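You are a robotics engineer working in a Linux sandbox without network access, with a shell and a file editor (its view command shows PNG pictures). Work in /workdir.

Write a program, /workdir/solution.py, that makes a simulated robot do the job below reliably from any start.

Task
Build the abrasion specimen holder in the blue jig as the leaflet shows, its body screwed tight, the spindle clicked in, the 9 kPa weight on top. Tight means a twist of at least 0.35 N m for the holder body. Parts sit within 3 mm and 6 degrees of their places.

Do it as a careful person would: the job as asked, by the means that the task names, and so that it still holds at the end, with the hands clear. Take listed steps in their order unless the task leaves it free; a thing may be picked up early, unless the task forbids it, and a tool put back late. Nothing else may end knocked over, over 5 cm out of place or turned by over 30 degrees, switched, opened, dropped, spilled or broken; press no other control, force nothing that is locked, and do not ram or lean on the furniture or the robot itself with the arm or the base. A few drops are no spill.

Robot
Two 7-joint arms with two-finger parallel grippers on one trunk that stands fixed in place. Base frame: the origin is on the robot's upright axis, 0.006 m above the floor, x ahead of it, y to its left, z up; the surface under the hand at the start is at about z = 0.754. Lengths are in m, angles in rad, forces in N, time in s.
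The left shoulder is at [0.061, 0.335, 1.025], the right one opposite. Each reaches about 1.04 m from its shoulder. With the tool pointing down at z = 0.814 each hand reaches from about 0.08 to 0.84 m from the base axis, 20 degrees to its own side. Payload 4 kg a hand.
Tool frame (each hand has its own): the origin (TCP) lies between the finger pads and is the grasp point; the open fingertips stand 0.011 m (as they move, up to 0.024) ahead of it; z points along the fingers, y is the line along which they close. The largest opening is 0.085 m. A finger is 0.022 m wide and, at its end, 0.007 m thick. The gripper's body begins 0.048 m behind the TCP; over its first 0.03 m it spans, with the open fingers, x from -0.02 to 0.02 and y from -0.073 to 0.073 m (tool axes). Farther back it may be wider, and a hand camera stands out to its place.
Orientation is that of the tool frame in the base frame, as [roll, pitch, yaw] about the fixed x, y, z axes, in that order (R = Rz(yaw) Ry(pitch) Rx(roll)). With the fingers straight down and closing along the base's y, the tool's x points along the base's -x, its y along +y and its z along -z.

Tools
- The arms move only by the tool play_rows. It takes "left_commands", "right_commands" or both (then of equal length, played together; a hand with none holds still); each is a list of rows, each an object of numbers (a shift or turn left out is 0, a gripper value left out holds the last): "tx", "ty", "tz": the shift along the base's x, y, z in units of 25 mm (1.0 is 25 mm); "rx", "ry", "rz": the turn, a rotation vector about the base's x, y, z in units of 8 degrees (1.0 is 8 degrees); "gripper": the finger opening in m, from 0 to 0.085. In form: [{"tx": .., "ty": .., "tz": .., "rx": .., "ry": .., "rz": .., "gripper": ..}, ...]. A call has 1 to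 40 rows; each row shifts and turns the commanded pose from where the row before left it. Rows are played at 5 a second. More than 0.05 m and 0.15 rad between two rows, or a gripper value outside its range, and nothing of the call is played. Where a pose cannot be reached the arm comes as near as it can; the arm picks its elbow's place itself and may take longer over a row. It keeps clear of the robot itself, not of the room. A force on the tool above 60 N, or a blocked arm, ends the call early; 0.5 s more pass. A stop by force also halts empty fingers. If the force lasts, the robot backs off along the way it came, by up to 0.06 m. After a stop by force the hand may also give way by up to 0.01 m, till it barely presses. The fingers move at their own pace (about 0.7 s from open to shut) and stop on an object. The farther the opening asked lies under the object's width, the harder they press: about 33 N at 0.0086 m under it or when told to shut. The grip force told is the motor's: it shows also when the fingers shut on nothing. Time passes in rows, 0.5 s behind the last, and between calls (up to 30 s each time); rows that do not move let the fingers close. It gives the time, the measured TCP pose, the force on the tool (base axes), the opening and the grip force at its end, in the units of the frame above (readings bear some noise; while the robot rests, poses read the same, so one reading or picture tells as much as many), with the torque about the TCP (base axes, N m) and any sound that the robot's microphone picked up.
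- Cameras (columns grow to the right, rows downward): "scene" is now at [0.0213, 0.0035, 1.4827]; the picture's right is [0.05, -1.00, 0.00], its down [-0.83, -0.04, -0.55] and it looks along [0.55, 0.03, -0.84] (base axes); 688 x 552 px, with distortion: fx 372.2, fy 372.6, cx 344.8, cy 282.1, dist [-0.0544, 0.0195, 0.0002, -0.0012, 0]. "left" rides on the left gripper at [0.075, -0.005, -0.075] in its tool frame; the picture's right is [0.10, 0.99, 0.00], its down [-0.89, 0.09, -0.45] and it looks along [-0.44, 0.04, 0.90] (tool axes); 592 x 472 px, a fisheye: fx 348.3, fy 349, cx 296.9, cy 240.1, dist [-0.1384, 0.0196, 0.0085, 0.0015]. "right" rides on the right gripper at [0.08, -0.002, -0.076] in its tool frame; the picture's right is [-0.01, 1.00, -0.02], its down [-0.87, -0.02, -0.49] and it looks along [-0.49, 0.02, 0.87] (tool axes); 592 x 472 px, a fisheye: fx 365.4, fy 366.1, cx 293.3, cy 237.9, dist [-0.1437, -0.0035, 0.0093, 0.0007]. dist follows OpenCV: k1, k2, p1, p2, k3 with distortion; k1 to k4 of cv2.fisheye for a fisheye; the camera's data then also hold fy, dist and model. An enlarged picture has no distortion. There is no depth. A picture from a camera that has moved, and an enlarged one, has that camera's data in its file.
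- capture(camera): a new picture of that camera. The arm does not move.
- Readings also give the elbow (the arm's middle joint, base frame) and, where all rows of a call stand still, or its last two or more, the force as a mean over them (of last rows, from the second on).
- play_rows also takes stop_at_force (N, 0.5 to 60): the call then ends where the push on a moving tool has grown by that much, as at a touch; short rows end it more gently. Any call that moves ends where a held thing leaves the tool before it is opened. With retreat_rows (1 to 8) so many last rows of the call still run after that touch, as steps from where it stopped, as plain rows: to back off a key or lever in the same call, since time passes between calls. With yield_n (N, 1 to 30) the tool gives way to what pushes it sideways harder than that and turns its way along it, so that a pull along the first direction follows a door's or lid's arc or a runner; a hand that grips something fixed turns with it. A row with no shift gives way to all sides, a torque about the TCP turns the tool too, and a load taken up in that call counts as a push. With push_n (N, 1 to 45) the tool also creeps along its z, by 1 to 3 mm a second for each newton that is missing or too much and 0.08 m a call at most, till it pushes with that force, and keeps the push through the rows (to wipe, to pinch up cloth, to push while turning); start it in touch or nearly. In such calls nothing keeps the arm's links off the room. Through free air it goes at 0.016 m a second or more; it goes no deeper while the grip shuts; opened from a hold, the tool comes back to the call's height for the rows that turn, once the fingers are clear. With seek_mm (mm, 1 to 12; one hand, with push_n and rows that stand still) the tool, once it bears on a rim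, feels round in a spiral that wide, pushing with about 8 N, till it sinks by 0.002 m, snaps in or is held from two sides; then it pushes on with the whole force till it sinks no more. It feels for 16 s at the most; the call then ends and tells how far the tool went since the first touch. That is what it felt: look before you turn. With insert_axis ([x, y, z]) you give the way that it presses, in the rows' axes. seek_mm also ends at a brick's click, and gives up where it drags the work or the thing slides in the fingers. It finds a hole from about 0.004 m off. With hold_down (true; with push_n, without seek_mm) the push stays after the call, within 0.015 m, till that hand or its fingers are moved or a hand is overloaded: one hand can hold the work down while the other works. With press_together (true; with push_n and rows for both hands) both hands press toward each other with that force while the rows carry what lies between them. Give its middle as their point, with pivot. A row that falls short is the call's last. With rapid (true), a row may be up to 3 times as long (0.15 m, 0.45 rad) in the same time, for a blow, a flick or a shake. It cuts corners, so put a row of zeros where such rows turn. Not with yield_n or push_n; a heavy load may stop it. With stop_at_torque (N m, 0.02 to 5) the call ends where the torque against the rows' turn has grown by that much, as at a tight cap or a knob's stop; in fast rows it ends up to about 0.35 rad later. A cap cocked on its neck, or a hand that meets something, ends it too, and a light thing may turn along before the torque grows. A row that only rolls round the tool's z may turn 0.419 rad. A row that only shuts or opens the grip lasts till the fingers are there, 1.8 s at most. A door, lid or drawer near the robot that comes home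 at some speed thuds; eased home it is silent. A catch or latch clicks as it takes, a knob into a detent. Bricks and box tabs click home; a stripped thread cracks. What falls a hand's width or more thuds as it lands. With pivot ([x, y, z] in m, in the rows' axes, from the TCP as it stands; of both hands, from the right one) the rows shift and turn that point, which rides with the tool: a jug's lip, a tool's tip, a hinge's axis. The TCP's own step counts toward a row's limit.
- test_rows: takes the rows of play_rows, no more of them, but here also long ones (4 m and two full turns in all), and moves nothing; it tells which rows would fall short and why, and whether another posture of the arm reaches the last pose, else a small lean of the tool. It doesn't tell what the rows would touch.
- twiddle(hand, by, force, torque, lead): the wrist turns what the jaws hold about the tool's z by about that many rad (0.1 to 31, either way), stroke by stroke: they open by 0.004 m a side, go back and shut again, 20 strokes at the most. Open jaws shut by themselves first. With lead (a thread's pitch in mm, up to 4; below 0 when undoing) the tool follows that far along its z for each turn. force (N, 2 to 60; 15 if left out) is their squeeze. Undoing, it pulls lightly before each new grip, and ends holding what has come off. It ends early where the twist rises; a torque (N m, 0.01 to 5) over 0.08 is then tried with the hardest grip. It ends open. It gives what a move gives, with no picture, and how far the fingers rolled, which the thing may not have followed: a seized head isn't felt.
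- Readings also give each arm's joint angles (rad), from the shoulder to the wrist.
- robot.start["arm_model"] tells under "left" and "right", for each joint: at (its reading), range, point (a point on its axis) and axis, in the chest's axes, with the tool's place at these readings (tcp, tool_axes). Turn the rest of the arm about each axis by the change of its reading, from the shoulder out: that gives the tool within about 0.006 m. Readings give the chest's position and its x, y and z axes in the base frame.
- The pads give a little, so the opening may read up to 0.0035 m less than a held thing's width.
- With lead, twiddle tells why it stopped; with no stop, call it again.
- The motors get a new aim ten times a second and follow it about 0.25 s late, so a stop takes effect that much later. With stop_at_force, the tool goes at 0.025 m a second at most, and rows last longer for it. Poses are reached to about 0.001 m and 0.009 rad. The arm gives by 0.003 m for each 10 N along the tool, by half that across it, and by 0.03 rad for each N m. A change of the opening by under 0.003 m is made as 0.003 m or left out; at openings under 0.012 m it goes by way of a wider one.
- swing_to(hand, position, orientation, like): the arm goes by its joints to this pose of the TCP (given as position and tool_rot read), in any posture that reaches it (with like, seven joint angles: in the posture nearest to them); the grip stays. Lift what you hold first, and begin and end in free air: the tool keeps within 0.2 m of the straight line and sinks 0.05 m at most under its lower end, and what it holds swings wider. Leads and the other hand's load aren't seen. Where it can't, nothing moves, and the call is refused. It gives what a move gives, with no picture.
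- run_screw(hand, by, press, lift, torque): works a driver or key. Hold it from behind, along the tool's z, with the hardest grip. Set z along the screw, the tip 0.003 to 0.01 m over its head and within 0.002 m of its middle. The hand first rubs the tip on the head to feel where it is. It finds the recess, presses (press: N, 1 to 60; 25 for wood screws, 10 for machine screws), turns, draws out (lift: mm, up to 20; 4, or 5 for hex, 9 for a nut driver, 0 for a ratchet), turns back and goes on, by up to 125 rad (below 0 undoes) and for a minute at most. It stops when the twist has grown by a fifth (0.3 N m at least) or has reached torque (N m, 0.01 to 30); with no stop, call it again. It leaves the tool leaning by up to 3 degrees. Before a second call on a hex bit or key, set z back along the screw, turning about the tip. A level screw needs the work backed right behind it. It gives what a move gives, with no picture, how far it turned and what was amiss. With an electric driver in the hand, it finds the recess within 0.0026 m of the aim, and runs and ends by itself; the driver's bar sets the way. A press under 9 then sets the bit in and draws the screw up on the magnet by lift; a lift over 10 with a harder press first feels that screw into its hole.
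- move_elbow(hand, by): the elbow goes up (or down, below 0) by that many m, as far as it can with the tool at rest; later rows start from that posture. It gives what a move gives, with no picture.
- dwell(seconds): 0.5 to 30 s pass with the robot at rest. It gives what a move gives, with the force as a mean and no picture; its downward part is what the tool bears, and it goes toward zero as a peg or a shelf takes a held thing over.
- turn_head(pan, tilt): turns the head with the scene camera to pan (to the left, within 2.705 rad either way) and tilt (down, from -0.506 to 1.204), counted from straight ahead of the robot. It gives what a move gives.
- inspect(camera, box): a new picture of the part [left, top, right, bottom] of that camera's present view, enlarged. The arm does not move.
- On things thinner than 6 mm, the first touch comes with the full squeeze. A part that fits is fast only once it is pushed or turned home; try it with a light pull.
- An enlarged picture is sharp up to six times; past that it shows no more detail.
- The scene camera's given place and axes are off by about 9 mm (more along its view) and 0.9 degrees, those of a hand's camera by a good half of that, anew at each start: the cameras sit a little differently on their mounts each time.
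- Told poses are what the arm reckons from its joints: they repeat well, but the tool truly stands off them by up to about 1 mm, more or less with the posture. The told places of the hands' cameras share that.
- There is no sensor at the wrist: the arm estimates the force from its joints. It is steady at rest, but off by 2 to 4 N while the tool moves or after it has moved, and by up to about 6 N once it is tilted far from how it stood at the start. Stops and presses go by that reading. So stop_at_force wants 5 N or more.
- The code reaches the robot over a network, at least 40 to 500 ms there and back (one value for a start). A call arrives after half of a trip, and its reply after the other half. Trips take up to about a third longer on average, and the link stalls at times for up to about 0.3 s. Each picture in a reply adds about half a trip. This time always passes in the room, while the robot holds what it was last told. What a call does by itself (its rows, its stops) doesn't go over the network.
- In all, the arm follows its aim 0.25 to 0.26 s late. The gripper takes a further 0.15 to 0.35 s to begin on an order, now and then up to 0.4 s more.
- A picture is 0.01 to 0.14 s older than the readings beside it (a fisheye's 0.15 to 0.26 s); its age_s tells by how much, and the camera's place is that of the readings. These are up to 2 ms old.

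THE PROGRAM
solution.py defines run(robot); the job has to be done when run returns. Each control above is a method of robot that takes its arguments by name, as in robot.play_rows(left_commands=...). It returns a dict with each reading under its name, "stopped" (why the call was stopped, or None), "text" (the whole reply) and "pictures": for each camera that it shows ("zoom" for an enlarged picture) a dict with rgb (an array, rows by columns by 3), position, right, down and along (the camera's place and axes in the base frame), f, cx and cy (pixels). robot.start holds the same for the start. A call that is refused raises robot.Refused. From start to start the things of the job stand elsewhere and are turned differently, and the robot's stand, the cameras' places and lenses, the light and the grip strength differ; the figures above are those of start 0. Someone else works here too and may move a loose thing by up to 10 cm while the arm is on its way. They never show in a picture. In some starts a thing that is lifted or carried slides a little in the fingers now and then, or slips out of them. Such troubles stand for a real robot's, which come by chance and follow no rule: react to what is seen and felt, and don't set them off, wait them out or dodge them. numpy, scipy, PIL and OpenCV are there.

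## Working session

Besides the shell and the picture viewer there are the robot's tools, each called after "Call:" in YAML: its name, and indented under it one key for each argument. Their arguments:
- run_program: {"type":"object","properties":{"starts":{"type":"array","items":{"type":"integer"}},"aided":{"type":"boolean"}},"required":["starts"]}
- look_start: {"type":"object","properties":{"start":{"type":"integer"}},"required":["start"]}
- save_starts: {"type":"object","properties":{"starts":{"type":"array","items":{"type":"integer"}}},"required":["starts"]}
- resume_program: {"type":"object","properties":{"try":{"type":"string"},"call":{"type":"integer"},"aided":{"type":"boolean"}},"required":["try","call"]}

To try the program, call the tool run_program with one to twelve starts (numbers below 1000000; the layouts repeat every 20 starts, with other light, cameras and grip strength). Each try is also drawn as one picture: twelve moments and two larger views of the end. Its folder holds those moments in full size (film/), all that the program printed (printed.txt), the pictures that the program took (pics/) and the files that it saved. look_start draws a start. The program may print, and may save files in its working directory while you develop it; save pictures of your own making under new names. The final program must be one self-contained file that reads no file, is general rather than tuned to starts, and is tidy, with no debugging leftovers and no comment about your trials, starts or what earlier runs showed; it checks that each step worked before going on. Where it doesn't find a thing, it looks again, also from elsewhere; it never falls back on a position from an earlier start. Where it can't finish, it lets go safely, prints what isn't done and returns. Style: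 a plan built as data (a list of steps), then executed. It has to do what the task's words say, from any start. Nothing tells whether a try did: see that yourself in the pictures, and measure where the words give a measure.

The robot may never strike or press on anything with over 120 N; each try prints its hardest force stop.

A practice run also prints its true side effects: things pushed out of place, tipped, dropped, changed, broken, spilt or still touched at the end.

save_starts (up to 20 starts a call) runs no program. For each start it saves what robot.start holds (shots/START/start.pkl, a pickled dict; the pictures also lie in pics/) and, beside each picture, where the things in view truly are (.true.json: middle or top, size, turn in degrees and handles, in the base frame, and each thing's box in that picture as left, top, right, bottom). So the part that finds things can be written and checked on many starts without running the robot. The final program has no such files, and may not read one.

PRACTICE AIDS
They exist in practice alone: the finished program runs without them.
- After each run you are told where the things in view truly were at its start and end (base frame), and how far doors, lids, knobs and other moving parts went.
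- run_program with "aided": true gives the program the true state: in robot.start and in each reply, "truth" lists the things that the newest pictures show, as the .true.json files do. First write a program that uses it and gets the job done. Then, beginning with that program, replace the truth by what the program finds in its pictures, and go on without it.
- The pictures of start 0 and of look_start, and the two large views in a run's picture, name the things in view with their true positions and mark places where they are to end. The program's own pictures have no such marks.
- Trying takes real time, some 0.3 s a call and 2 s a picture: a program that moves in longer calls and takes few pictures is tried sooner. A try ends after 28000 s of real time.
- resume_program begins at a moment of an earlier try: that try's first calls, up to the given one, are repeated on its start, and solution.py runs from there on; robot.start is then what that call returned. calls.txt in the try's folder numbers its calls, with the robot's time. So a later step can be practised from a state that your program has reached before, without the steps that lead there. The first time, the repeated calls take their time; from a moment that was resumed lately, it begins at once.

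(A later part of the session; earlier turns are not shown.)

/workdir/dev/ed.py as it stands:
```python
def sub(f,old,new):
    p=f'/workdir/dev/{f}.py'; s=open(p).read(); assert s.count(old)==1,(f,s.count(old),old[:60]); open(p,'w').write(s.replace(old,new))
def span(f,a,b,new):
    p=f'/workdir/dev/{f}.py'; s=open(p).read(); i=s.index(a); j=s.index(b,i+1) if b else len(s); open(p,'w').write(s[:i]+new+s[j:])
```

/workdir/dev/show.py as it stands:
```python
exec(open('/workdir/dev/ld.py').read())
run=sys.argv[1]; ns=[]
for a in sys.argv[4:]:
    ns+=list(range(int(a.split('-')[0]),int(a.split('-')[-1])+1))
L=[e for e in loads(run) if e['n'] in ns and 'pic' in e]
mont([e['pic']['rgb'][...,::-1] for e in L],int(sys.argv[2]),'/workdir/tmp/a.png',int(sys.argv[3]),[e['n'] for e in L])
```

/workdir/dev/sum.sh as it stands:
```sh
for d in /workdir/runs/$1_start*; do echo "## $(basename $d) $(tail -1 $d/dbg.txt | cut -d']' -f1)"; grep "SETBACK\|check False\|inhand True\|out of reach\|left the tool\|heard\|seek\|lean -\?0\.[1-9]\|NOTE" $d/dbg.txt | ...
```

Call:
run_program:
  starts: [36,37,38,39,32,34,24,26]
  aided: true

```text
start 36: the program ran to its end; ended at 646 s after 398 calls; force stops 0; side effects: none; picture: runs/019_start36/film.png
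truly, at the start (base frame, m): clamp ring middle [0.461, 0.168, 0.777], turned -139.0 degrees; cloth specimen middle [0.623, 0.084, 0.795], turned -106.0 degrees; foam disc middle [0.64, 0.146, 0.796], turned -106.0 degrees; brass insert middle [0.445, 0.079, 0.782], turned 111.0 degrees; thin loading weight middle [0.584, -0.198, 0.779], turned 132.0 degrees; holder body middle [0.516, -0.14, 0.789], turned -35.0 degrees; holder spindle middle [0.595, 0.048, 0.837], turned 82.0 degrees; conical flask middle [0.563, 0.263, 0.843], turned -61.0 degrees; thick loading weight middle [0.573, -0.319, 0.784], turned -128.0 degrees; label middle [0.504, 0.395, 0.846], turned -81.0 degrees; disc stand middle [0.626, 0.096, 0.784], turned -106.0 degrees; label feeder middle [0.548, 0.402, 0.806], turned -81.0 degrees; blue mailer right inner wall middle [0.355, 0.491, 0.769], turned to 0.0 degrees (shut 90.0, open 0.0)
truly, at the end (base frame, m): clamp ring middle [0.609, -0.079, 0.788], turned -143.0 degrees; thin loading weight middle [0.609, -0.078, 0.908], turned 142.0 degrees; holder body middle [0.609, -0.079, 0.812], turned 173.0 degrees; holder spindle middle [0.609, -0.079, 0.876], turned 72.0 degrees; label middle [0.504, 0.395, 0.846], turned -81.0 degrees; blue mailer right inner wall middle [0.355, 0.491, 0.769], turned to 0.0 degrees (shut 90.0, open 0.0); blue mailer right wall top middle [0.367, 0.523, 0.769], turned to 0.0 degrees (shut 90.0, open 0.0); blue mailer right outer wall middle [0.38, 0.555, 0.769], turned to -0.0 degrees (shut 90.0, open 0.0); label feeder middle [0.548, 0.402, 0.806], turned -81.0 degrees; blue mailer right back ear middle [0.464, 0.532, 0.769], turned to 0.0 degrees (shut 90.0, open 0.0); blue mailer right front ear middle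 [0.304, 0.596, 0.769], turned to -0.0 degrees (shut 90.0, open 0.0); blue mailer right lid wing middle [0.549, 0.509, 0.769], turned to 0.0 degrees (shut 90.0, open 0.0); conical flask middle [0.563, 0.263, 0.843], turned -61.0 degrees; thick loading weight middle [0.573, -0.319, 0.784], turned -128.0 degrees; blue mailer middle [0.429, 0.675, 0.769], turned -112.0 degrees; blue mailer back wall middle [0.51, 0.642, 0.769], turned to -0.0 degrees (shut 90.0, open 0.0)
truly, parts that move: blue mailer right inner wall turns from 90 (shut) to 0 (open) degrees: 0 at the start, 0 to 0 on the way, 0 at the end; blue mailer right wall top turns from 90 (shut) to 0 (open) degrees: 0 at the start, 0 to 0 on the way, 0 at the end; blue mailer right outer wall turns from 90 (shut) to 0 (open) degrees: -0 at the start, -0 to -0 on the way, -0 at the end; blue mailer right back ear turns from 90 (shut) to 0 (open) degrees: 0 at the start, 0 to 0 on the way, 0 at the end; blue mailer right front ear turns from 90 (shut) to 0 (open) degrees: -0 at the start, -0 to -0 on the way, -0 at the end; blue mailer right lid wing turns from 90 (shut) to 0 (open) degrees: 0 at the start, 0 to 0 on the way, 0 at the end; blue mailer tuck flap turns from 90 (shut) to 0 (open) degrees: -0 at the start, -0 to -0 on the way, -0 at the end; blue mailer back wall turns from 90 (shut) to 0 (open) degrees: -0 at the start, -0 to -0 on the way, -0 at the end
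While trying to click the spindle into the body: the hand did not get to its place.
The holder is built.

start 37: the program ran to its end; ended at 703 s after 380 calls; force stops 0; side effects: none; picture: runs/019_start37/film.png
truly, at the start (base frame, m): clamp ring middle [0.447, -0.01, 0.713], turned 11.0 degrees; cloth specimen middle [0.502, 0.118, 0.727], turned -81.0 degrees; foam disc middle [0.493, 0.179, 0.728], turned -81.0 degrees; brass insert middle [0.633, -0.077, 0.717], turned 71.0 degrees; thin loading weight middle [0.392, -0.269, 0.715], turned -179.0 degrees; holder body middle [0.612, -0.25, 0.722], turned 152.0 degrees; holder spindle middle [0.51, 0.07, 0.764], turned -81.0 degrees; label middle [0.56, 0.372, 0.775], turned -93.0 degrees; disc stand middle [0.501, 0.129, 0.719], turned -81.0 degrees; thick loading weight middle [0.476, -0.261, 0.719], turned -137.0 degrees; label feeder middle [0.6, 0.37, 0.74], turned -93.0 degrees; blue mailer right front ear middle [0.498, 0.496, 0.707], turned to -0.0 degrees (shut 90.0, open 0.0); blue mailer right inner wall middle [0.601, 0.489, 0.707], turned to 0.0 degrees (shut 90.0, open 0.0); leaflet middle [0.849, -0.075, 0.829], turned -85.0 degrees; blue mailer right wall top middle [0.583, 0.512, 0.707], turned to 0.0 degrees (shut 90.0, open 0.0); blue mailer right outer wall middle [0.564, 0.536, 0.707], turned to -0.0 degrees (shut 90.0, open 0.0)
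truly, at the end (base frame, m): clamp ring middle [0.569, -0.058, 0.722], turned -33.0 degrees; thin loading weight middle [0.569, -0.058, 0.815], turned -160.0 degrees; holder body middle [0.569, -0.058, 0.74], turned -76.0 degrees; holder spindle middle [0.569, -0.058, 0.79], turned -92.0 degrees; label middle [0.56, 0.372, 0.775], turned -93.0 degrees; blue mailer right front ear middle [0.498, 0.496, 0.707], turned to -0.0 degrees (shut 90.0, open 0.0); blue mailer front wall middle [0.432, 0.579, 0.707], turned to 0.0 degrees (shut 90.0, open 0.0); thick loading weight middle [0.476, -0.261, 0.719], turned -137.0 degrees; label feeder middle [0.6, 0.37, 0.74], turned -93.0 degrees; blue mailer left front ear middle [0.368, 0.663, 0.707], turned to -0.0 degrees (shut 90.0, open 0.0); blue mailer middle [0.493, 0.626, 0.707], turned -52.0 degrees; blue mailer right outer wall middle [0.564, 0.536, 0.707], turned to -0.0 degrees (shut 90.0, open 0.0); blue mailer right wall top middle [0.583, 0.512, 0.707], turned to 0.0 degrees (shut 90.0, open 0.0); blue mailer right inner wall middle [0.601, 0.489, 0.707], turned to 0.0 degrees (shut 90.0, open 0.0)
truly, parts that move: blue mailer right front ear turns from 90 (shut) to 0 (open) degrees: -0 at the start, -0 to -0 on the way, -0 at the end; blue mailer right inner wall turns from 90 (shut) to 0 (open) degrees: 0 at the start, 0 to 0 on the way, 0 at the end; blue mailer right wall top turns from 90 (shut) to 0 (open) degrees: 0 at the start, 0 to 0 on the way, 0 at the end; blue mailer right outer wall turns from 90 (shut) to 0 (open) degrees: -0 at the start, -0 to -0 on the way, -0 at the end; blue mailer front wall turns from 90 (shut) to 0 (open) degrees: 0 at the start, 0 to 0 on the way, 0 at the end; blue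 mailer left front ear turns from 90 (shut) to 0 (open) degrees: -0 at the start, -0 to -0 on the way, -0 at the end
While trying to click the spindle into the body: the hand did not get to its place.
The holder is built.

start 38: the program ran to its end; ended at 598 s after 387 calls; force stops 0; side effects: none; picture: runs/019_start38/film.png
truly, at the start (base frame, m): clamp ring middle [0.384, -0.314, 0.635], turned -159.0 degrees; cloth specimen middle [0.547, 0.029, 0.65], turned -91.0 degrees; foam disc middle [0.548, 0.092, 0.651], turned -91.0 degrees; brass insert middle [0.295, -0.094, 0.639], turned 171.0 degrees; thin loading weight middle [0.417, 0.066, 0.637], turned 115.0 degrees; holder body middle [0.395, -0.074, 0.645], turned 106.0 degrees; holder spindle middle [0.53, -0.031, 0.687], turned -94.0 degrees; reagent jar middle [0.59, -0.375, 0.687], turned -158.0 degrees; label middle [0.527, 0.29, 0.696], turned -104.0 degrees; disc stand middle [0.547, 0.041, 0.641], turned -91.0 degrees; label feeder middle [0.566, 0.281, 0.661], turned -104.0 degrees; thick loading weight middle [0.323, -0.345, 0.64], turned -56.0 degrees; leaflet middle [0.743, -0.108, 0.749], turned -113.0 degrees; lab bottle middle [0.84, 0.222, 0.692], turned 53.0 degrees
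truly, at the end (base frame, m): clamp ring middle [0.45, -0.147, 0.644], turned -106.0 degrees; thin loading weight middle [0.45, -0.147, 0.748], turned 86.0 degrees; holder body middle [0.45, -0.147, 0.665], turned -103.0 degrees; holder spindle middle [0.45, -0.147, 0.72], turned -104.0 degrees; label middle [0.527, 0.29, 0.696], turned -104.0 degrees; thick loading weight middle [0.323, -0.345, 0.64], turned -56.0 degrees; blue mailer right front ear middle [0.46, 0.491, 0.628], turned to -0.0 degrees (shut 90.0, open 0.0); reagent jar middle [0.59, -0.375, 0.687], turned -158.0 degrees
truly, parts that move: blue mailer right front ear turns from 90 (shut) to 0 (open) degrees: -0 at the start, -0 to -0 on the way, -0 at the end; blue mailer right inner wall turns from 90 (shut) to 0 (open) degrees: 0 at the start, 0 to 0 on the way, 0 at the end; blue mailer right wall top turns from 90 (shut) to 0 (open) degrees: 0 at the start, 0 to 0 on the way, 0 at the end; blue mailer right outer wall turns from 90 (shut) to 0 (open) degrees: -0 at the start, -0 to -0 on the way, -0 at the end
The holder is built.

start 39: the program ran to its end; ended at 222 s after 154 calls; force stops 0; side effects: none; picture: runs/019_start39/film.png
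truly, at the start (base frame, m): clamp ring middle [0.743, 0.183, 0.737], turned -80.0 degrees; cloth specimen middle [0.561, 0.132, 0.755], turned -84.0 degrees; foam disc middle [0.554, 0.2, 0.756], turned -84.0 degrees; brass insert middle [0.451, 0.161, 0.742], turned 20.0 degrees; thin loading weight middle [0.503, -0.008, 0.739], turned -14.0 degrees; holder body middle [0.415, 0.001, 0.749], turned -116.0 degrees; holder spindle middle [0.567, 0.079, 0.801], turned -84.0 degrees; steel wash pot middle [0.545, -0.248, 0.79], turned -152.0 degrees; thick loading weight middle [0.454, -0.303, 0.744], turned -113.0 degrees; disc stand middle [0.56, 0.145, 0.744], turned -84.0 degrees; leaflet middle [0.862, -0.157, 0.866], turned -110.0 degrees; label middle [0.643, 0.489, 0.806], turned -99.0 degrees; label feeder middle [0.687, 0.482, 0.767], turned -99.0 degrees
truly, at the end (base frame, m): clamp ring middle [0.743, 0.183, 0.737], turned -80.0 degrees; cloth specimen middle [0.561, 0.132, 0.755], turned -84.0 degrees; foam disc middle [0.554, 0.2, 0.756], turned -84.0 degrees; brass insert middle [0.451, 0.161, 0.742], turned 20.0 degrees; thin loading weight middle [0.503, -0.008, 0.739], turned -14.0 degrees; holder body middle [0.415, 0.001, 0.749], turned -116.0 degrees; holder spindle middle [0.567, 0.079, 0.801], turned -84.0 degrees; thick loading weight middle [0.454, -0.303, 0.744], turned -113.0 degrees; label middle [0.643, 0.489, 0.806], turned -99.0 degrees
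While trying to calibrate the hands on the jig: the right camera's views of the jig do not agree.
While trying to calibrate the hands on the jig: the right camera's views of the jig do not agree.
While trying to calibrate the hands on the jig: the right camera's views of the jig do not agree.
While trying to calibrate the hands on the jig: the right camera's views of the jig do not agree.
While trying to calibrate the hands on the jig: the right camera's views of the jig do not agree.
Not done: calibrate the hands on the jig; take stock of the parts; seat the clamp ring in the jig; lay the cloth specimen in the ring; lay the foam disc on the cloth; set the brass insert on the foam; set the holder body on the ring; screw the holder body tight; click the spindle into the body; put the 9 kPa weight on the spindle.

start 32: the program ran to its end; ended at 709 s after 440 calls; force stops 0; side effects: none; picture: runs/019_start32/film.png
truly, at the start (base frame, m): clamp ring middle [0.492, 0.084, 0.729], turned -48.0 degrees; cloth specimen middle [0.689, 0.102, 0.743], turned -79.0 degrees; foam disc middle [0.677, 0.163, 0.743], turned -79.0 degrees; brass insert middle [0.423, -0.07, 0.732], turned -24.0 degrees; thin loading weight middle [0.468, -0.147, 0.73], turned 2.0 degrees; holder body middle [0.687, -0.052, 0.738], turned -148.0 degrees; holder spindle middle [0.699, 0.053, 0.78], turned -79.0 degrees; reagent jar middle [0.597, -0.212, 0.782], turned -119.0 degrees; thick loading weight middle [0.476, -0.248, 0.735], turned -91.0 degrees; label middle [0.672, 0.388, 0.791], turned -104.0 degrees; leaflet middle [0.842, -0.101, 0.845], turned -101.0 degrees; label feeder middle [0.711, 0.378, 0.756], turned -104.0 degrees; disc stand middle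 [0.687, 0.113, 0.734], turned -79.0 degrees
truly, at the end (base frame, m): clamp ring middle [0.592, -0.052, 0.737], turned -106.0 degrees; thin loading weight middle [0.592, -0.051, 0.831], turned 22.0 degrees; holder body middle [0.592, -0.052, 0.756], turned 63.0 degrees; holder spindle middle [0.592, -0.052, 0.806], turned -79.0 degrees
truly, parts that move: blue mailer right inner wall turns from 90 (shut) to 0 (open) degrees: 0 at the start, 0 to 0 on the way, 0 at the end; blue mailer right wall top turns from 90 (shut) to 0 (open) degrees: 0 at the start, 0 to 0 on the way, 0 at the end; blue mailer right outer wall turns from 90 (shut) to 0 (open) degrees: -0 at the start, -0 to -0 on the way, -0 at the end; blue mailer right back ear turns from 90 (shut) to 0 (open) degrees: 0 at the start, 0 to 0 on the way, 0 at the end
While trying to click the spindle into the body: the hand did not get to its place.
The holder is built.

start 34: the program ran to its end; ended at 504 s after 358 calls; force stops 0; side effects: none; picture: runs/019_start34/film.png
truly, at the start (base frame, m): clamp ring middle [0.447, -0.11, 0.701], turned 49.0 degrees; cloth specimen middle [0.621, -0.041, 0.716], turned -112.0 degrees; foam disc middle [0.644, 0.017, 0.717], turned -112.0 degrees; brass insert middle [0.399, -0.25, 0.705], turned -73.0 degrees; thin loading weight middle [0.514, -0.4, 0.703], turned 172.0 degrees; holder body middle [0.391, -0.369, 0.711], turned -141.0 degrees; holder spindle middle [0.603, -0.087, 0.757], turned -112.0 degrees; leaflet middle [0.737, -0.376, 0.818], turned -112.0 degrees; thick loading weight middle [0.403, -0.465, 0.708], turned -136.0 degrees; label middle [0.61, 0.26, 0.764], turned -103.0 degrees; disc stand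 middle [0.625, -0.031, 0.707], turned -112.0 degrees; label feeder middle [0.65, 0.25, 0.728], turned -103.0 degrees
truly, at the end (base frame, m): clamp ring middle [0.523, -0.234, 0.711], turned 15.0 degrees; thin loading weight middle [0.523, -0.234, 0.812], turned -179.0 degrees; holder body middle [0.523, -0.234, 0.731], turned 105.0 degrees; holder spindle middle [0.523, -0.234, 0.785], turned -123.0 degrees; thick loading weight middle [0.403, -0.465, 0.708], turned -136.0 degrees
truly, parts that move: blue mailer right inner wall turns from 90 (shut) to 0 (open) degrees: 0 at the start, 0 to 0 on the way, 0 at the end; blue mailer right wall top turns from 90 (shut) to 0 (open) degrees: 0 at the start, 0 to 0 on the way, 0 at the end
The holder is built.

start 24: the program ran to its end; ended at 716 s after 454 calls; force stops 0; side effects: none; picture: runs/019_start24/film.png
truly, at the start (base frame, m): clamp ring middle [0.652, -0.232, 0.765], turned 38.0 degrees; cloth specimen middle [0.575, 0.051, 0.781], turned -120.0 degrees; foam disc middle [0.608, 0.108, 0.782], turned -120.0 degrees; brass insert middle [0.787, -0.342, 0.769], turned -71.0 degrees; thin loading weight middle [0.656, 0.237, 0.767], turned 119.0 degrees; holder body middle [0.588, -0.081, 0.776], turned -41.0 degrees; holder spindle middle [0.549, 0.007, 0.824], turned -114.0 degrees; thick loading weight middle [0.654, -0.383, 0.772], turned -106.0 degrees; disc stand middle [0.581, 0.062, 0.771], turned -120.0 degrees; label middle [0.627, 0.382, 0.834], turned -84.0 degrees; label feeder middle [0.671, 0.387, 0.795], turned -84.0 degrees
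truly, at the end (base frame, m): clamp ring middle [0.713, -0.124, 0.775], turned 94.0 degrees; thin loading weight middle [0.713, -0.123, 0.883], turned 119.0 degrees; holder body middle [0.713, -0.124, 0.796], turned 55.0 degrees; holder spindle middle [0.713, -0.124, 0.854], turned -134.0 degrees; blue mailer right inner wall middle [0.48, 0.527, 0.758], turned to 0.0 degrees (shut 90.0, open 0.0); label middle [0.627, 0.382, 0.834], turned -84.0 degrees; blue mailer right wall top middle [0.487, 0.56, 0.758], turned to 0.0 degrees (shut 90.0, open 0.0); blue mailer right front ear middle [0.411, 0.619, 0.758], turned to -0.0 degrees (shut 90.0, open 0.0); blue mailer right outer wall middle [0.493, 0.594, 0.758], turned to -0.0 degrees (shut 90.0, open 0.0)
truly, parts that move: blue mailer right inner wall turns from 90 (shut) to 0 (open) degrees: 0 at the start, 0 to 0 on the way, 0 at the end; blue mailer right wall top turns from 90 (shut) to 0 (open) degrees: 0 at the start, 0 to 0 on the way, 0 at the end; blue mailer right front ear turns from 90 (shut) to 0 (open) degrees: -0 at the start, -0 to -0 on the way, -0 at the end; blue mailer right outer wall turns from 90 (shut) to 0 (open) degrees: -0 at the start, -0 to -0 on the way, -0 at the end; blue mailer right back ear turns from 90 (shut) to 0 (open) degrees: 0 at the start, 0 to 0 on the way, 0 at the end; blue mailer right lid wing turns from 90 (shut) to 0 (open) degrees: 0 at the start, 0 to 0 on the way, 0 at the end; blue mailer lid turns from 90 (shut) to 0 (open) degrees: -0 at the start, -0 to -0 on the way, -0 at the end; blue mailer back wall turns from 90 (shut) to 0 (open) degrees: -0 at the start, -0 to -0 on the way, -0 at the end
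While trying to set the holder body on the ring: stopped in row 8 (right hand): the held thing left the tool; the commanded pose is now the measured one.
While trying to click the spindle into the body: the hand did not get to its place.
The holder is built.

start 26: the program ran to its end; ended at 429 s after 358 calls; force stops 0; side effects: none; picture: runs/019_start26/film.png
truly, at the start (base frame, m): clamp ring middle [0.267, 0.023, 0.658], turned 25.0 degrees; cloth specimen middle [0.333, 0.234, 0.673], turned -67.0 degrees; foam disc middle [0.309, 0.289, 0.674], turned -67.0 degrees; brass insert middle [0.215, 0.244, 0.662], turned -118.0 degrees; thin loading weight middle [0.263, 0.101, 0.66], turned 162.0 degrees; holder body middle [0.487, 0.119, 0.668], turned 167.0 degrees; holder spindle middle [0.351, 0.191, 0.713], turned -46.0 degrees; conical flask middle [0.528, 0.51, 0.717], turned 45.0 degrees; label middle [0.319, 0.507, 0.719], turned -83.0 degrees; label feeder middle [0.359, 0.512, 0.685], turned -83.0 degrees; thick loading weight middle [0.348, -0.116, 0.664], turned -128.0 degrees; leaflet middle [0.658, 0.121, 0.772], turned -82.0 degrees; disc stand middle [0.328, 0.245, 0.664], turned -67.0 degrees; blue mailer right inner wall middle [0.392, 0.648, 0.651], turned to 0.0 degrees (shut 90.0, open 0.0); blue mailer right wall top middle [0.37, 0.669, 0.651], turned to 0.0 degrees (shut 90.0, open 0.0); blue mailer right outer wall middle [0.349, 0.69, 0.651], turned to -0.0 degrees (shut 90.0, open 0.0)
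truly, at the end (base frame, m): clamp ring middle [0.403, 0.087, 0.668], turned 37.0 degrees; cloth specimen middle [0.362, 0.248, 0.66], turned -98.0 degrees; foam disc middle [0.309, 0.289, 0.674], turned -67.0 degrees; brass insert middle [0.215, 0.244, 0.662], turned -118.0 degrees; thin loading weight middle [0.263, 0.101, 0.66], turned 162.0 degrees; holder body middle [0.487, 0.119, 0.668], turned 167.0 degrees; holder spindle middle [0.351, 0.191, 0.713], turned -46.0 degrees; conical flask middle [0.528, 0.51, 0.717], turned 45.0 degrees; label middle [0.319, 0.507, 0.719], turned -83.0 degrees; label feeder middle [0.359, 0.512, 0.685], turned -83.0 degrees
truly, parts that move: blue mailer right inner wall turns from 90 (shut) to 0 (open) degrees: 0 at the start, 0 to 0 on the way, 0 at the end; blue mailer right wall top turns from 90 (shut) to 0 (open) degrees: 0 at the start, 0 to 0 on the way, 0 at the end; blue mailer right outer wall turns from 90 (shut) to 0 (open) degrees: -0 at the start, -0 to -0 on the way, -0 at the end; blue mailer right front ear turns from 90 (shut) to 0 (open) degrees: -0 at the start, -0 to -0 on the way, -0 at the end
While trying to lay the cloth specimen in the ring: the cloth specimen is not seen between the fingers.
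While trying to lay the cloth specimen in the ring: the cloth specimen is nowhere to be seen.
While trying to lay the cloth specimen in the ring: the cloth specimen is nowhere to be seen.
While trying to lay the cloth specimen in the ring: the cloth specimen is nowhere to be seen.
While trying to lay the cloth specimen in the ring: the cloth specimen is nowhere to be seen.
Not done: lay the cloth specimen in the ring; lay the foam disc on the cloth; set the brass insert on the foam; set the holder body on the ring; screw the holder body tight; click the spindle into the body; put the 9 kPa weight on the spindle.
```

```bash
cd /workdir; sh dev/sum.sh 019
```

```text
## 019_start24 [451 t707 c29 r949
[170 t238] grasp right hd 4.01 lean -0.15 awk 0.25
[194 t272] inhand True brass insert m0.77 at [ 713.  -125.3  800.2] tilt 0.5 w1.023 t1.007 err [-0.1 -1.2  2.1] ttilt 0 h0.026 held [ 9.56  0.26 41.48] near 0.39 wide 0.77 open 0.0141 29.9
[204 t293]   call {'push_n': 10, 'seek_mm': 3, 'insert_axis': [0, 0, -1]} ['the right tool went since the first touch: [-0.0042, -0.0012, 0.0006]', 'stopped in row 2 (right hand): it sank an
[242 t344]   call {} ['stopped in row 8 (right hand): the held thing left the tool']
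[242 t344] SETBACK stopped in row 8 (right hand): the held thing left the tool; the commanded pose is now the measured one ['set_in', 'fetch', 'move']
[253 t364] check False holder body m0.32 at [ 713.7 -124.6  780.8] tilt 0.7 w1.028 t1.016 err [127.8 -43.8  24.6] ttilt 0 h0.039 off [ 0.4  -0.65  0.03]
[380 t578] grasp right hd 2.97 lean -0.15 awk 0.14
[407 t624]   call {'push_n': 30, 'insert_axis': [0, 0, -1]} ['heard: snap']
[410 t629] SETBACK the hand did not get to its place ['click_in', 'release', 'release', 'move']
[428 t665] grasp right hd 0.87 lean 0.45 awk 0.14
## 019_start26 [355 t421 c29 r441
[148 t234] SETBACK the cloth specimen is not seen between the fingers ['lay_in', 'line_up', 'see_in_hand']
[166 t266] check False ([0.362, 0.248, 0.66], 149, [0.649, 0.67], 166)
[202 t275] SETBACK the cloth specimen is nowhere to be seen ['lay_in', 'fetch', 'find']
[213 t305] check False ([0.362, 0.248, 0.66], 149, [0.649, 0.67], 213)
[252 t313] SETBACK the cloth specimen is nowhere to be seen ['lay_in', 'fetch', 'find']
[263 t345] check False ([0.362, 0.248, 0.66], 149, [0.649, 0.67], 263)
[295 t354] SETBACK the cloth specimen is nowhere to be seen ['lay_in', 'fetch', 'find']
[306 t382] check False ([0.362, 0.248, 0.66], 149, [0.649, 0.67], 306)
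[344 t390] SETBACK the cloth specimen is nowhere to be seen ['lay_in', 'fetch', 'find']
[355 t421] check False ([0.362, 0.248, 0.66], 149, [0.649, 0.67], 355)
## 019_start32 [437 t698 c28 r848
[394 t625]   call {'push_n': 30, 'insert_axis': [0, 0, -1]} ['heard: snap']
[397 t630] SETBACK the hand did not get to its place ['click_in', 'release', 'release', 'move']
## 019_start34 [355 t493 c25 r588
[318 t437]   call {'push_n': 30, 'insert_axis': [0, 0, -1]} ['heard: snap']
## 019_start36 [395 t639 c29 r782
[352 t569]   call {'push_n': 30, 'insert_axis': [0, 0, -1]} ['heard: snap']
[355 t574] SETBACK the hand did not get to its place ['click_in', 'release', 'release', 'move']
## 019_start37 [377 t694 c30 r814
[327 t605]   call {'push_n': 30, 'insert_axis': [0, 0, -1]} ['heard: snap']
[330 t611] SETBACK the hand did not get to its place ['click_in', 'release', 'release', 'move']
## 019_start38 [384 t588 c30 r691
[343 t525]   call {'push_n': 30, 'insert_axis': [0, 0, -1]} ['heard: snap']
## 019_start39 [154 t222 c9 r202
[34 t56] SETBACK the right camera's views of the jig do not agree ['calibrate_hands', 'calibrate']
[42 t70] check False None
[62 t93] SETBACK the right camera's views of the jig do not agree ['calibrate_hands', 'calibrate']
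[70 t108] check False None
[90 t131] SETBACK the right camera's views of the jig do not agree ['calibrate_hands', 'calibrate']
[98 t146] check False None
[118 t169] SETBACK the right camera's views of the jig do not agree ['calibrate_hands', 'calibrate']
[126 t184] check False None
[146 t207] SETBACK the right camera's views of the jig do not agree ['calibrate_hands', 'calibrate']
[154 t222] check False None
```

```bash
cd /workdir; awk '$1>=349 && $1<=357' runs/019_start36/trace.txt | cut -d'q' -f1;  awk '$1>=325 && $1<=332' runs/019_start37/trace.txt | cut -d'q' -f1; awk '/== set the brass/,/== set the holder/' runs/019_start24/dbg.txt | grep -v "confirm\|locate"| cut -c1-230; python dev/show.py 019_start39 5 320 1-34
```

```text
349 t561.4 play_ r 2 [608.0, -78.7, 941.0] [3.133, -0.009, 1.398] F [1.0, 2.4, 1.6] g 0.0081 
350 t565.4 play_ r 16 [608.0, -79.4, 923.8] [3.133, -0.009, 1.398] F [0.2, 1.2, 1.5] g 0.0081 
351 t567.0 play_ r 5 [608.1, -79.1, 923.6] [3.131, -0.007, 1.398] F [-1.7, -0.5, 14.5] g 0.0081 
352 t568.7 play_ r 5 [608.5, -78.5, 922.7] [3.129, -0.012, 1.398] F [-4.8, -2.7, 28.5] g 0.0081 
353 t569.8 play_ r 2 [608.3, -78.7, 922.7] [3.13, -0.016, 1.398] F [-2.1, -0.4, 17.2] g 0.0081 
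354 t571.9 play_ r 2 [608.2, -78.7, 922.7] [3.131, -0.014, 1.398] F [0.2, 0.7, 1.3] g 0.0297 
355 t573.8 play_ r 6 [608.7, -79.0, 962.9] [3.13, -0.007, 1.4] F [0.4, 0.5, 1.1] g 0.0297 
356 t574.9 play_ l 2 [359.6, 448.4, 1143.6] [3.138, 0.403, 1.904] F [-0.3, 1.1, 1.1] g 0.0851 
357 t576.4 play_ r 2 [608.6, -78.9, 962.8] [3.129, -0.007, 1.398] F [0.4, 0.4, 1.0] g 0.0417 
325 t601.5 play_ r 14 [568.6, -57.6, 834.3] [-3.141, 0.002, 0.869] F [-1.4, 0.8, 1.2] g 0.0075 
326 t603.4 play_ r 5 [569.3, -57.5, 833.8] [3.14, 0.0, 0.869] F [-3.9, -0.5, 15.1] g 0.0075 
327 t605.3 play_ r 5 [570.7, -56.4, 832.8] [3.138, -0.012, 0.867] F [-5.2, -2.1, 29.7] g 0.0075 
328 t606.6 play_ r 2 [570.4, -57.3, 832.7] [3.141, -0.009, 0.867] F [-3.6, 0.8, 15.2] g 0.0075 
329 t608.7 play_ r 2 [570.4, -57.4, 832.7] [3.141, -0.009, 0.867] F [-1.7, 2.0, 1.1] g 0.0296 
330 t610.8 play_ r 6 [568.9, -58.2, 873.9] [-3.14, 0.004, 0.868] F [0.4, 1.2, -0.1] g 0.0296 
331 t612.1 play_ l 2 [359.4, 450.7, 1078.1] [3.141, 0.405, 1.911] F [-1.0, -0.6, -0.6] g 0.0853 
332 t613.8 play_ r 2 [568.8, -58.3, 873.6] [-3.14, 0.004, 0.868] F [0.3, 1.1, -0.1] g 0.0415 
[163 t231 c18 r245] == set the brass insert on the foam
[170 t238 c18 r253] grasp right hd 4.01 lean -0.15 awk 0.25
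[175 t246 c18 r259] measure brass insert m0.81 at [ 787.5 -341.8  756.2] tilt 0.0 w1.023 t1.007 err [0.5 0.2 0.1] ttilt 0 h0.026
[190 t264 c19 r272] inhand False brass insert m0.82 at [ 787.1 -341.6  776.5] tilt 0.1 w1.023 t1.007 err [0.  0.4 0.3] ttilt 0 h0.026 held [ 7.63  0.36 38.13] near 0.82 wide 0.82 open 0.0141 30.5
[194 t272 c19 r282] inhand True brass insert m0.77 at [ 713.  -125.3  800.2] tilt 0.5 w1.023 t1.007 err [-0.1 -1.2  2.1] ttilt 0 h0.026 held [ 9.56  0.26 41.48] near 0.39 wide 0.77 open 0.0141 29.9
[196 t274 c19 r285] inhand False brass insert m0.75 at [ 713.  -123.2  803.4] tilt 0.5 w1.023 t1.007 err [-0.1 -1.2  1.3] ttilt 0 h0.026 held [ 9.91 -0.19 41.49] near 0.75 wide 0.74 open 0.0141 29.4
[203 t284 c19 r298]   call {'stop_at_force': 7} ['stopped in row 13 (right hand): force']
[204 t293 c19 r326]   call {'push_n': 10, 'seek_mm': 3, 'insert_axis': [0, 0, -1]} ['the right tool went since the first touch: [-0.0042, -0.0012, 0.0006]', 'stopped in row 2 (right hand): it sank and bears again, or is held from 
[208 t297 c20 r335] inhand False brass insert m0.74 at [ 713.6 -122.9  802.8] tilt 1.3 w1.023 t1.007 err [ 0.4 -0.1  0.7] ttilt 1 h0.026 held [ 8.36 -0.43 42.34] near 0.65 wide 0.74 open 0.0141 30.0
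[217 t310 c20 r350]   call {'stop_at_force': 7} ['stopped in row 14 (right hand): force']
[217 t310 c20 r350] lowered [1.04 0.2  1.4 ] [0.9, 0.1, -0.1]
[217 t310 c20 r350] release [0.9, 0.1, -0.1] 0.0141
[220 t314 c20 r354] check True brass insert m0.86 at [ 714.1 -123.6  773.9] tilt 0.1 w1.028 t1.009 err [ 0.1  0.4 -0.2] ttilt 0 h0.026 off [0.76 0.6  0.38]
[220 t314 c20 r354] == set the holder body on the ring
```

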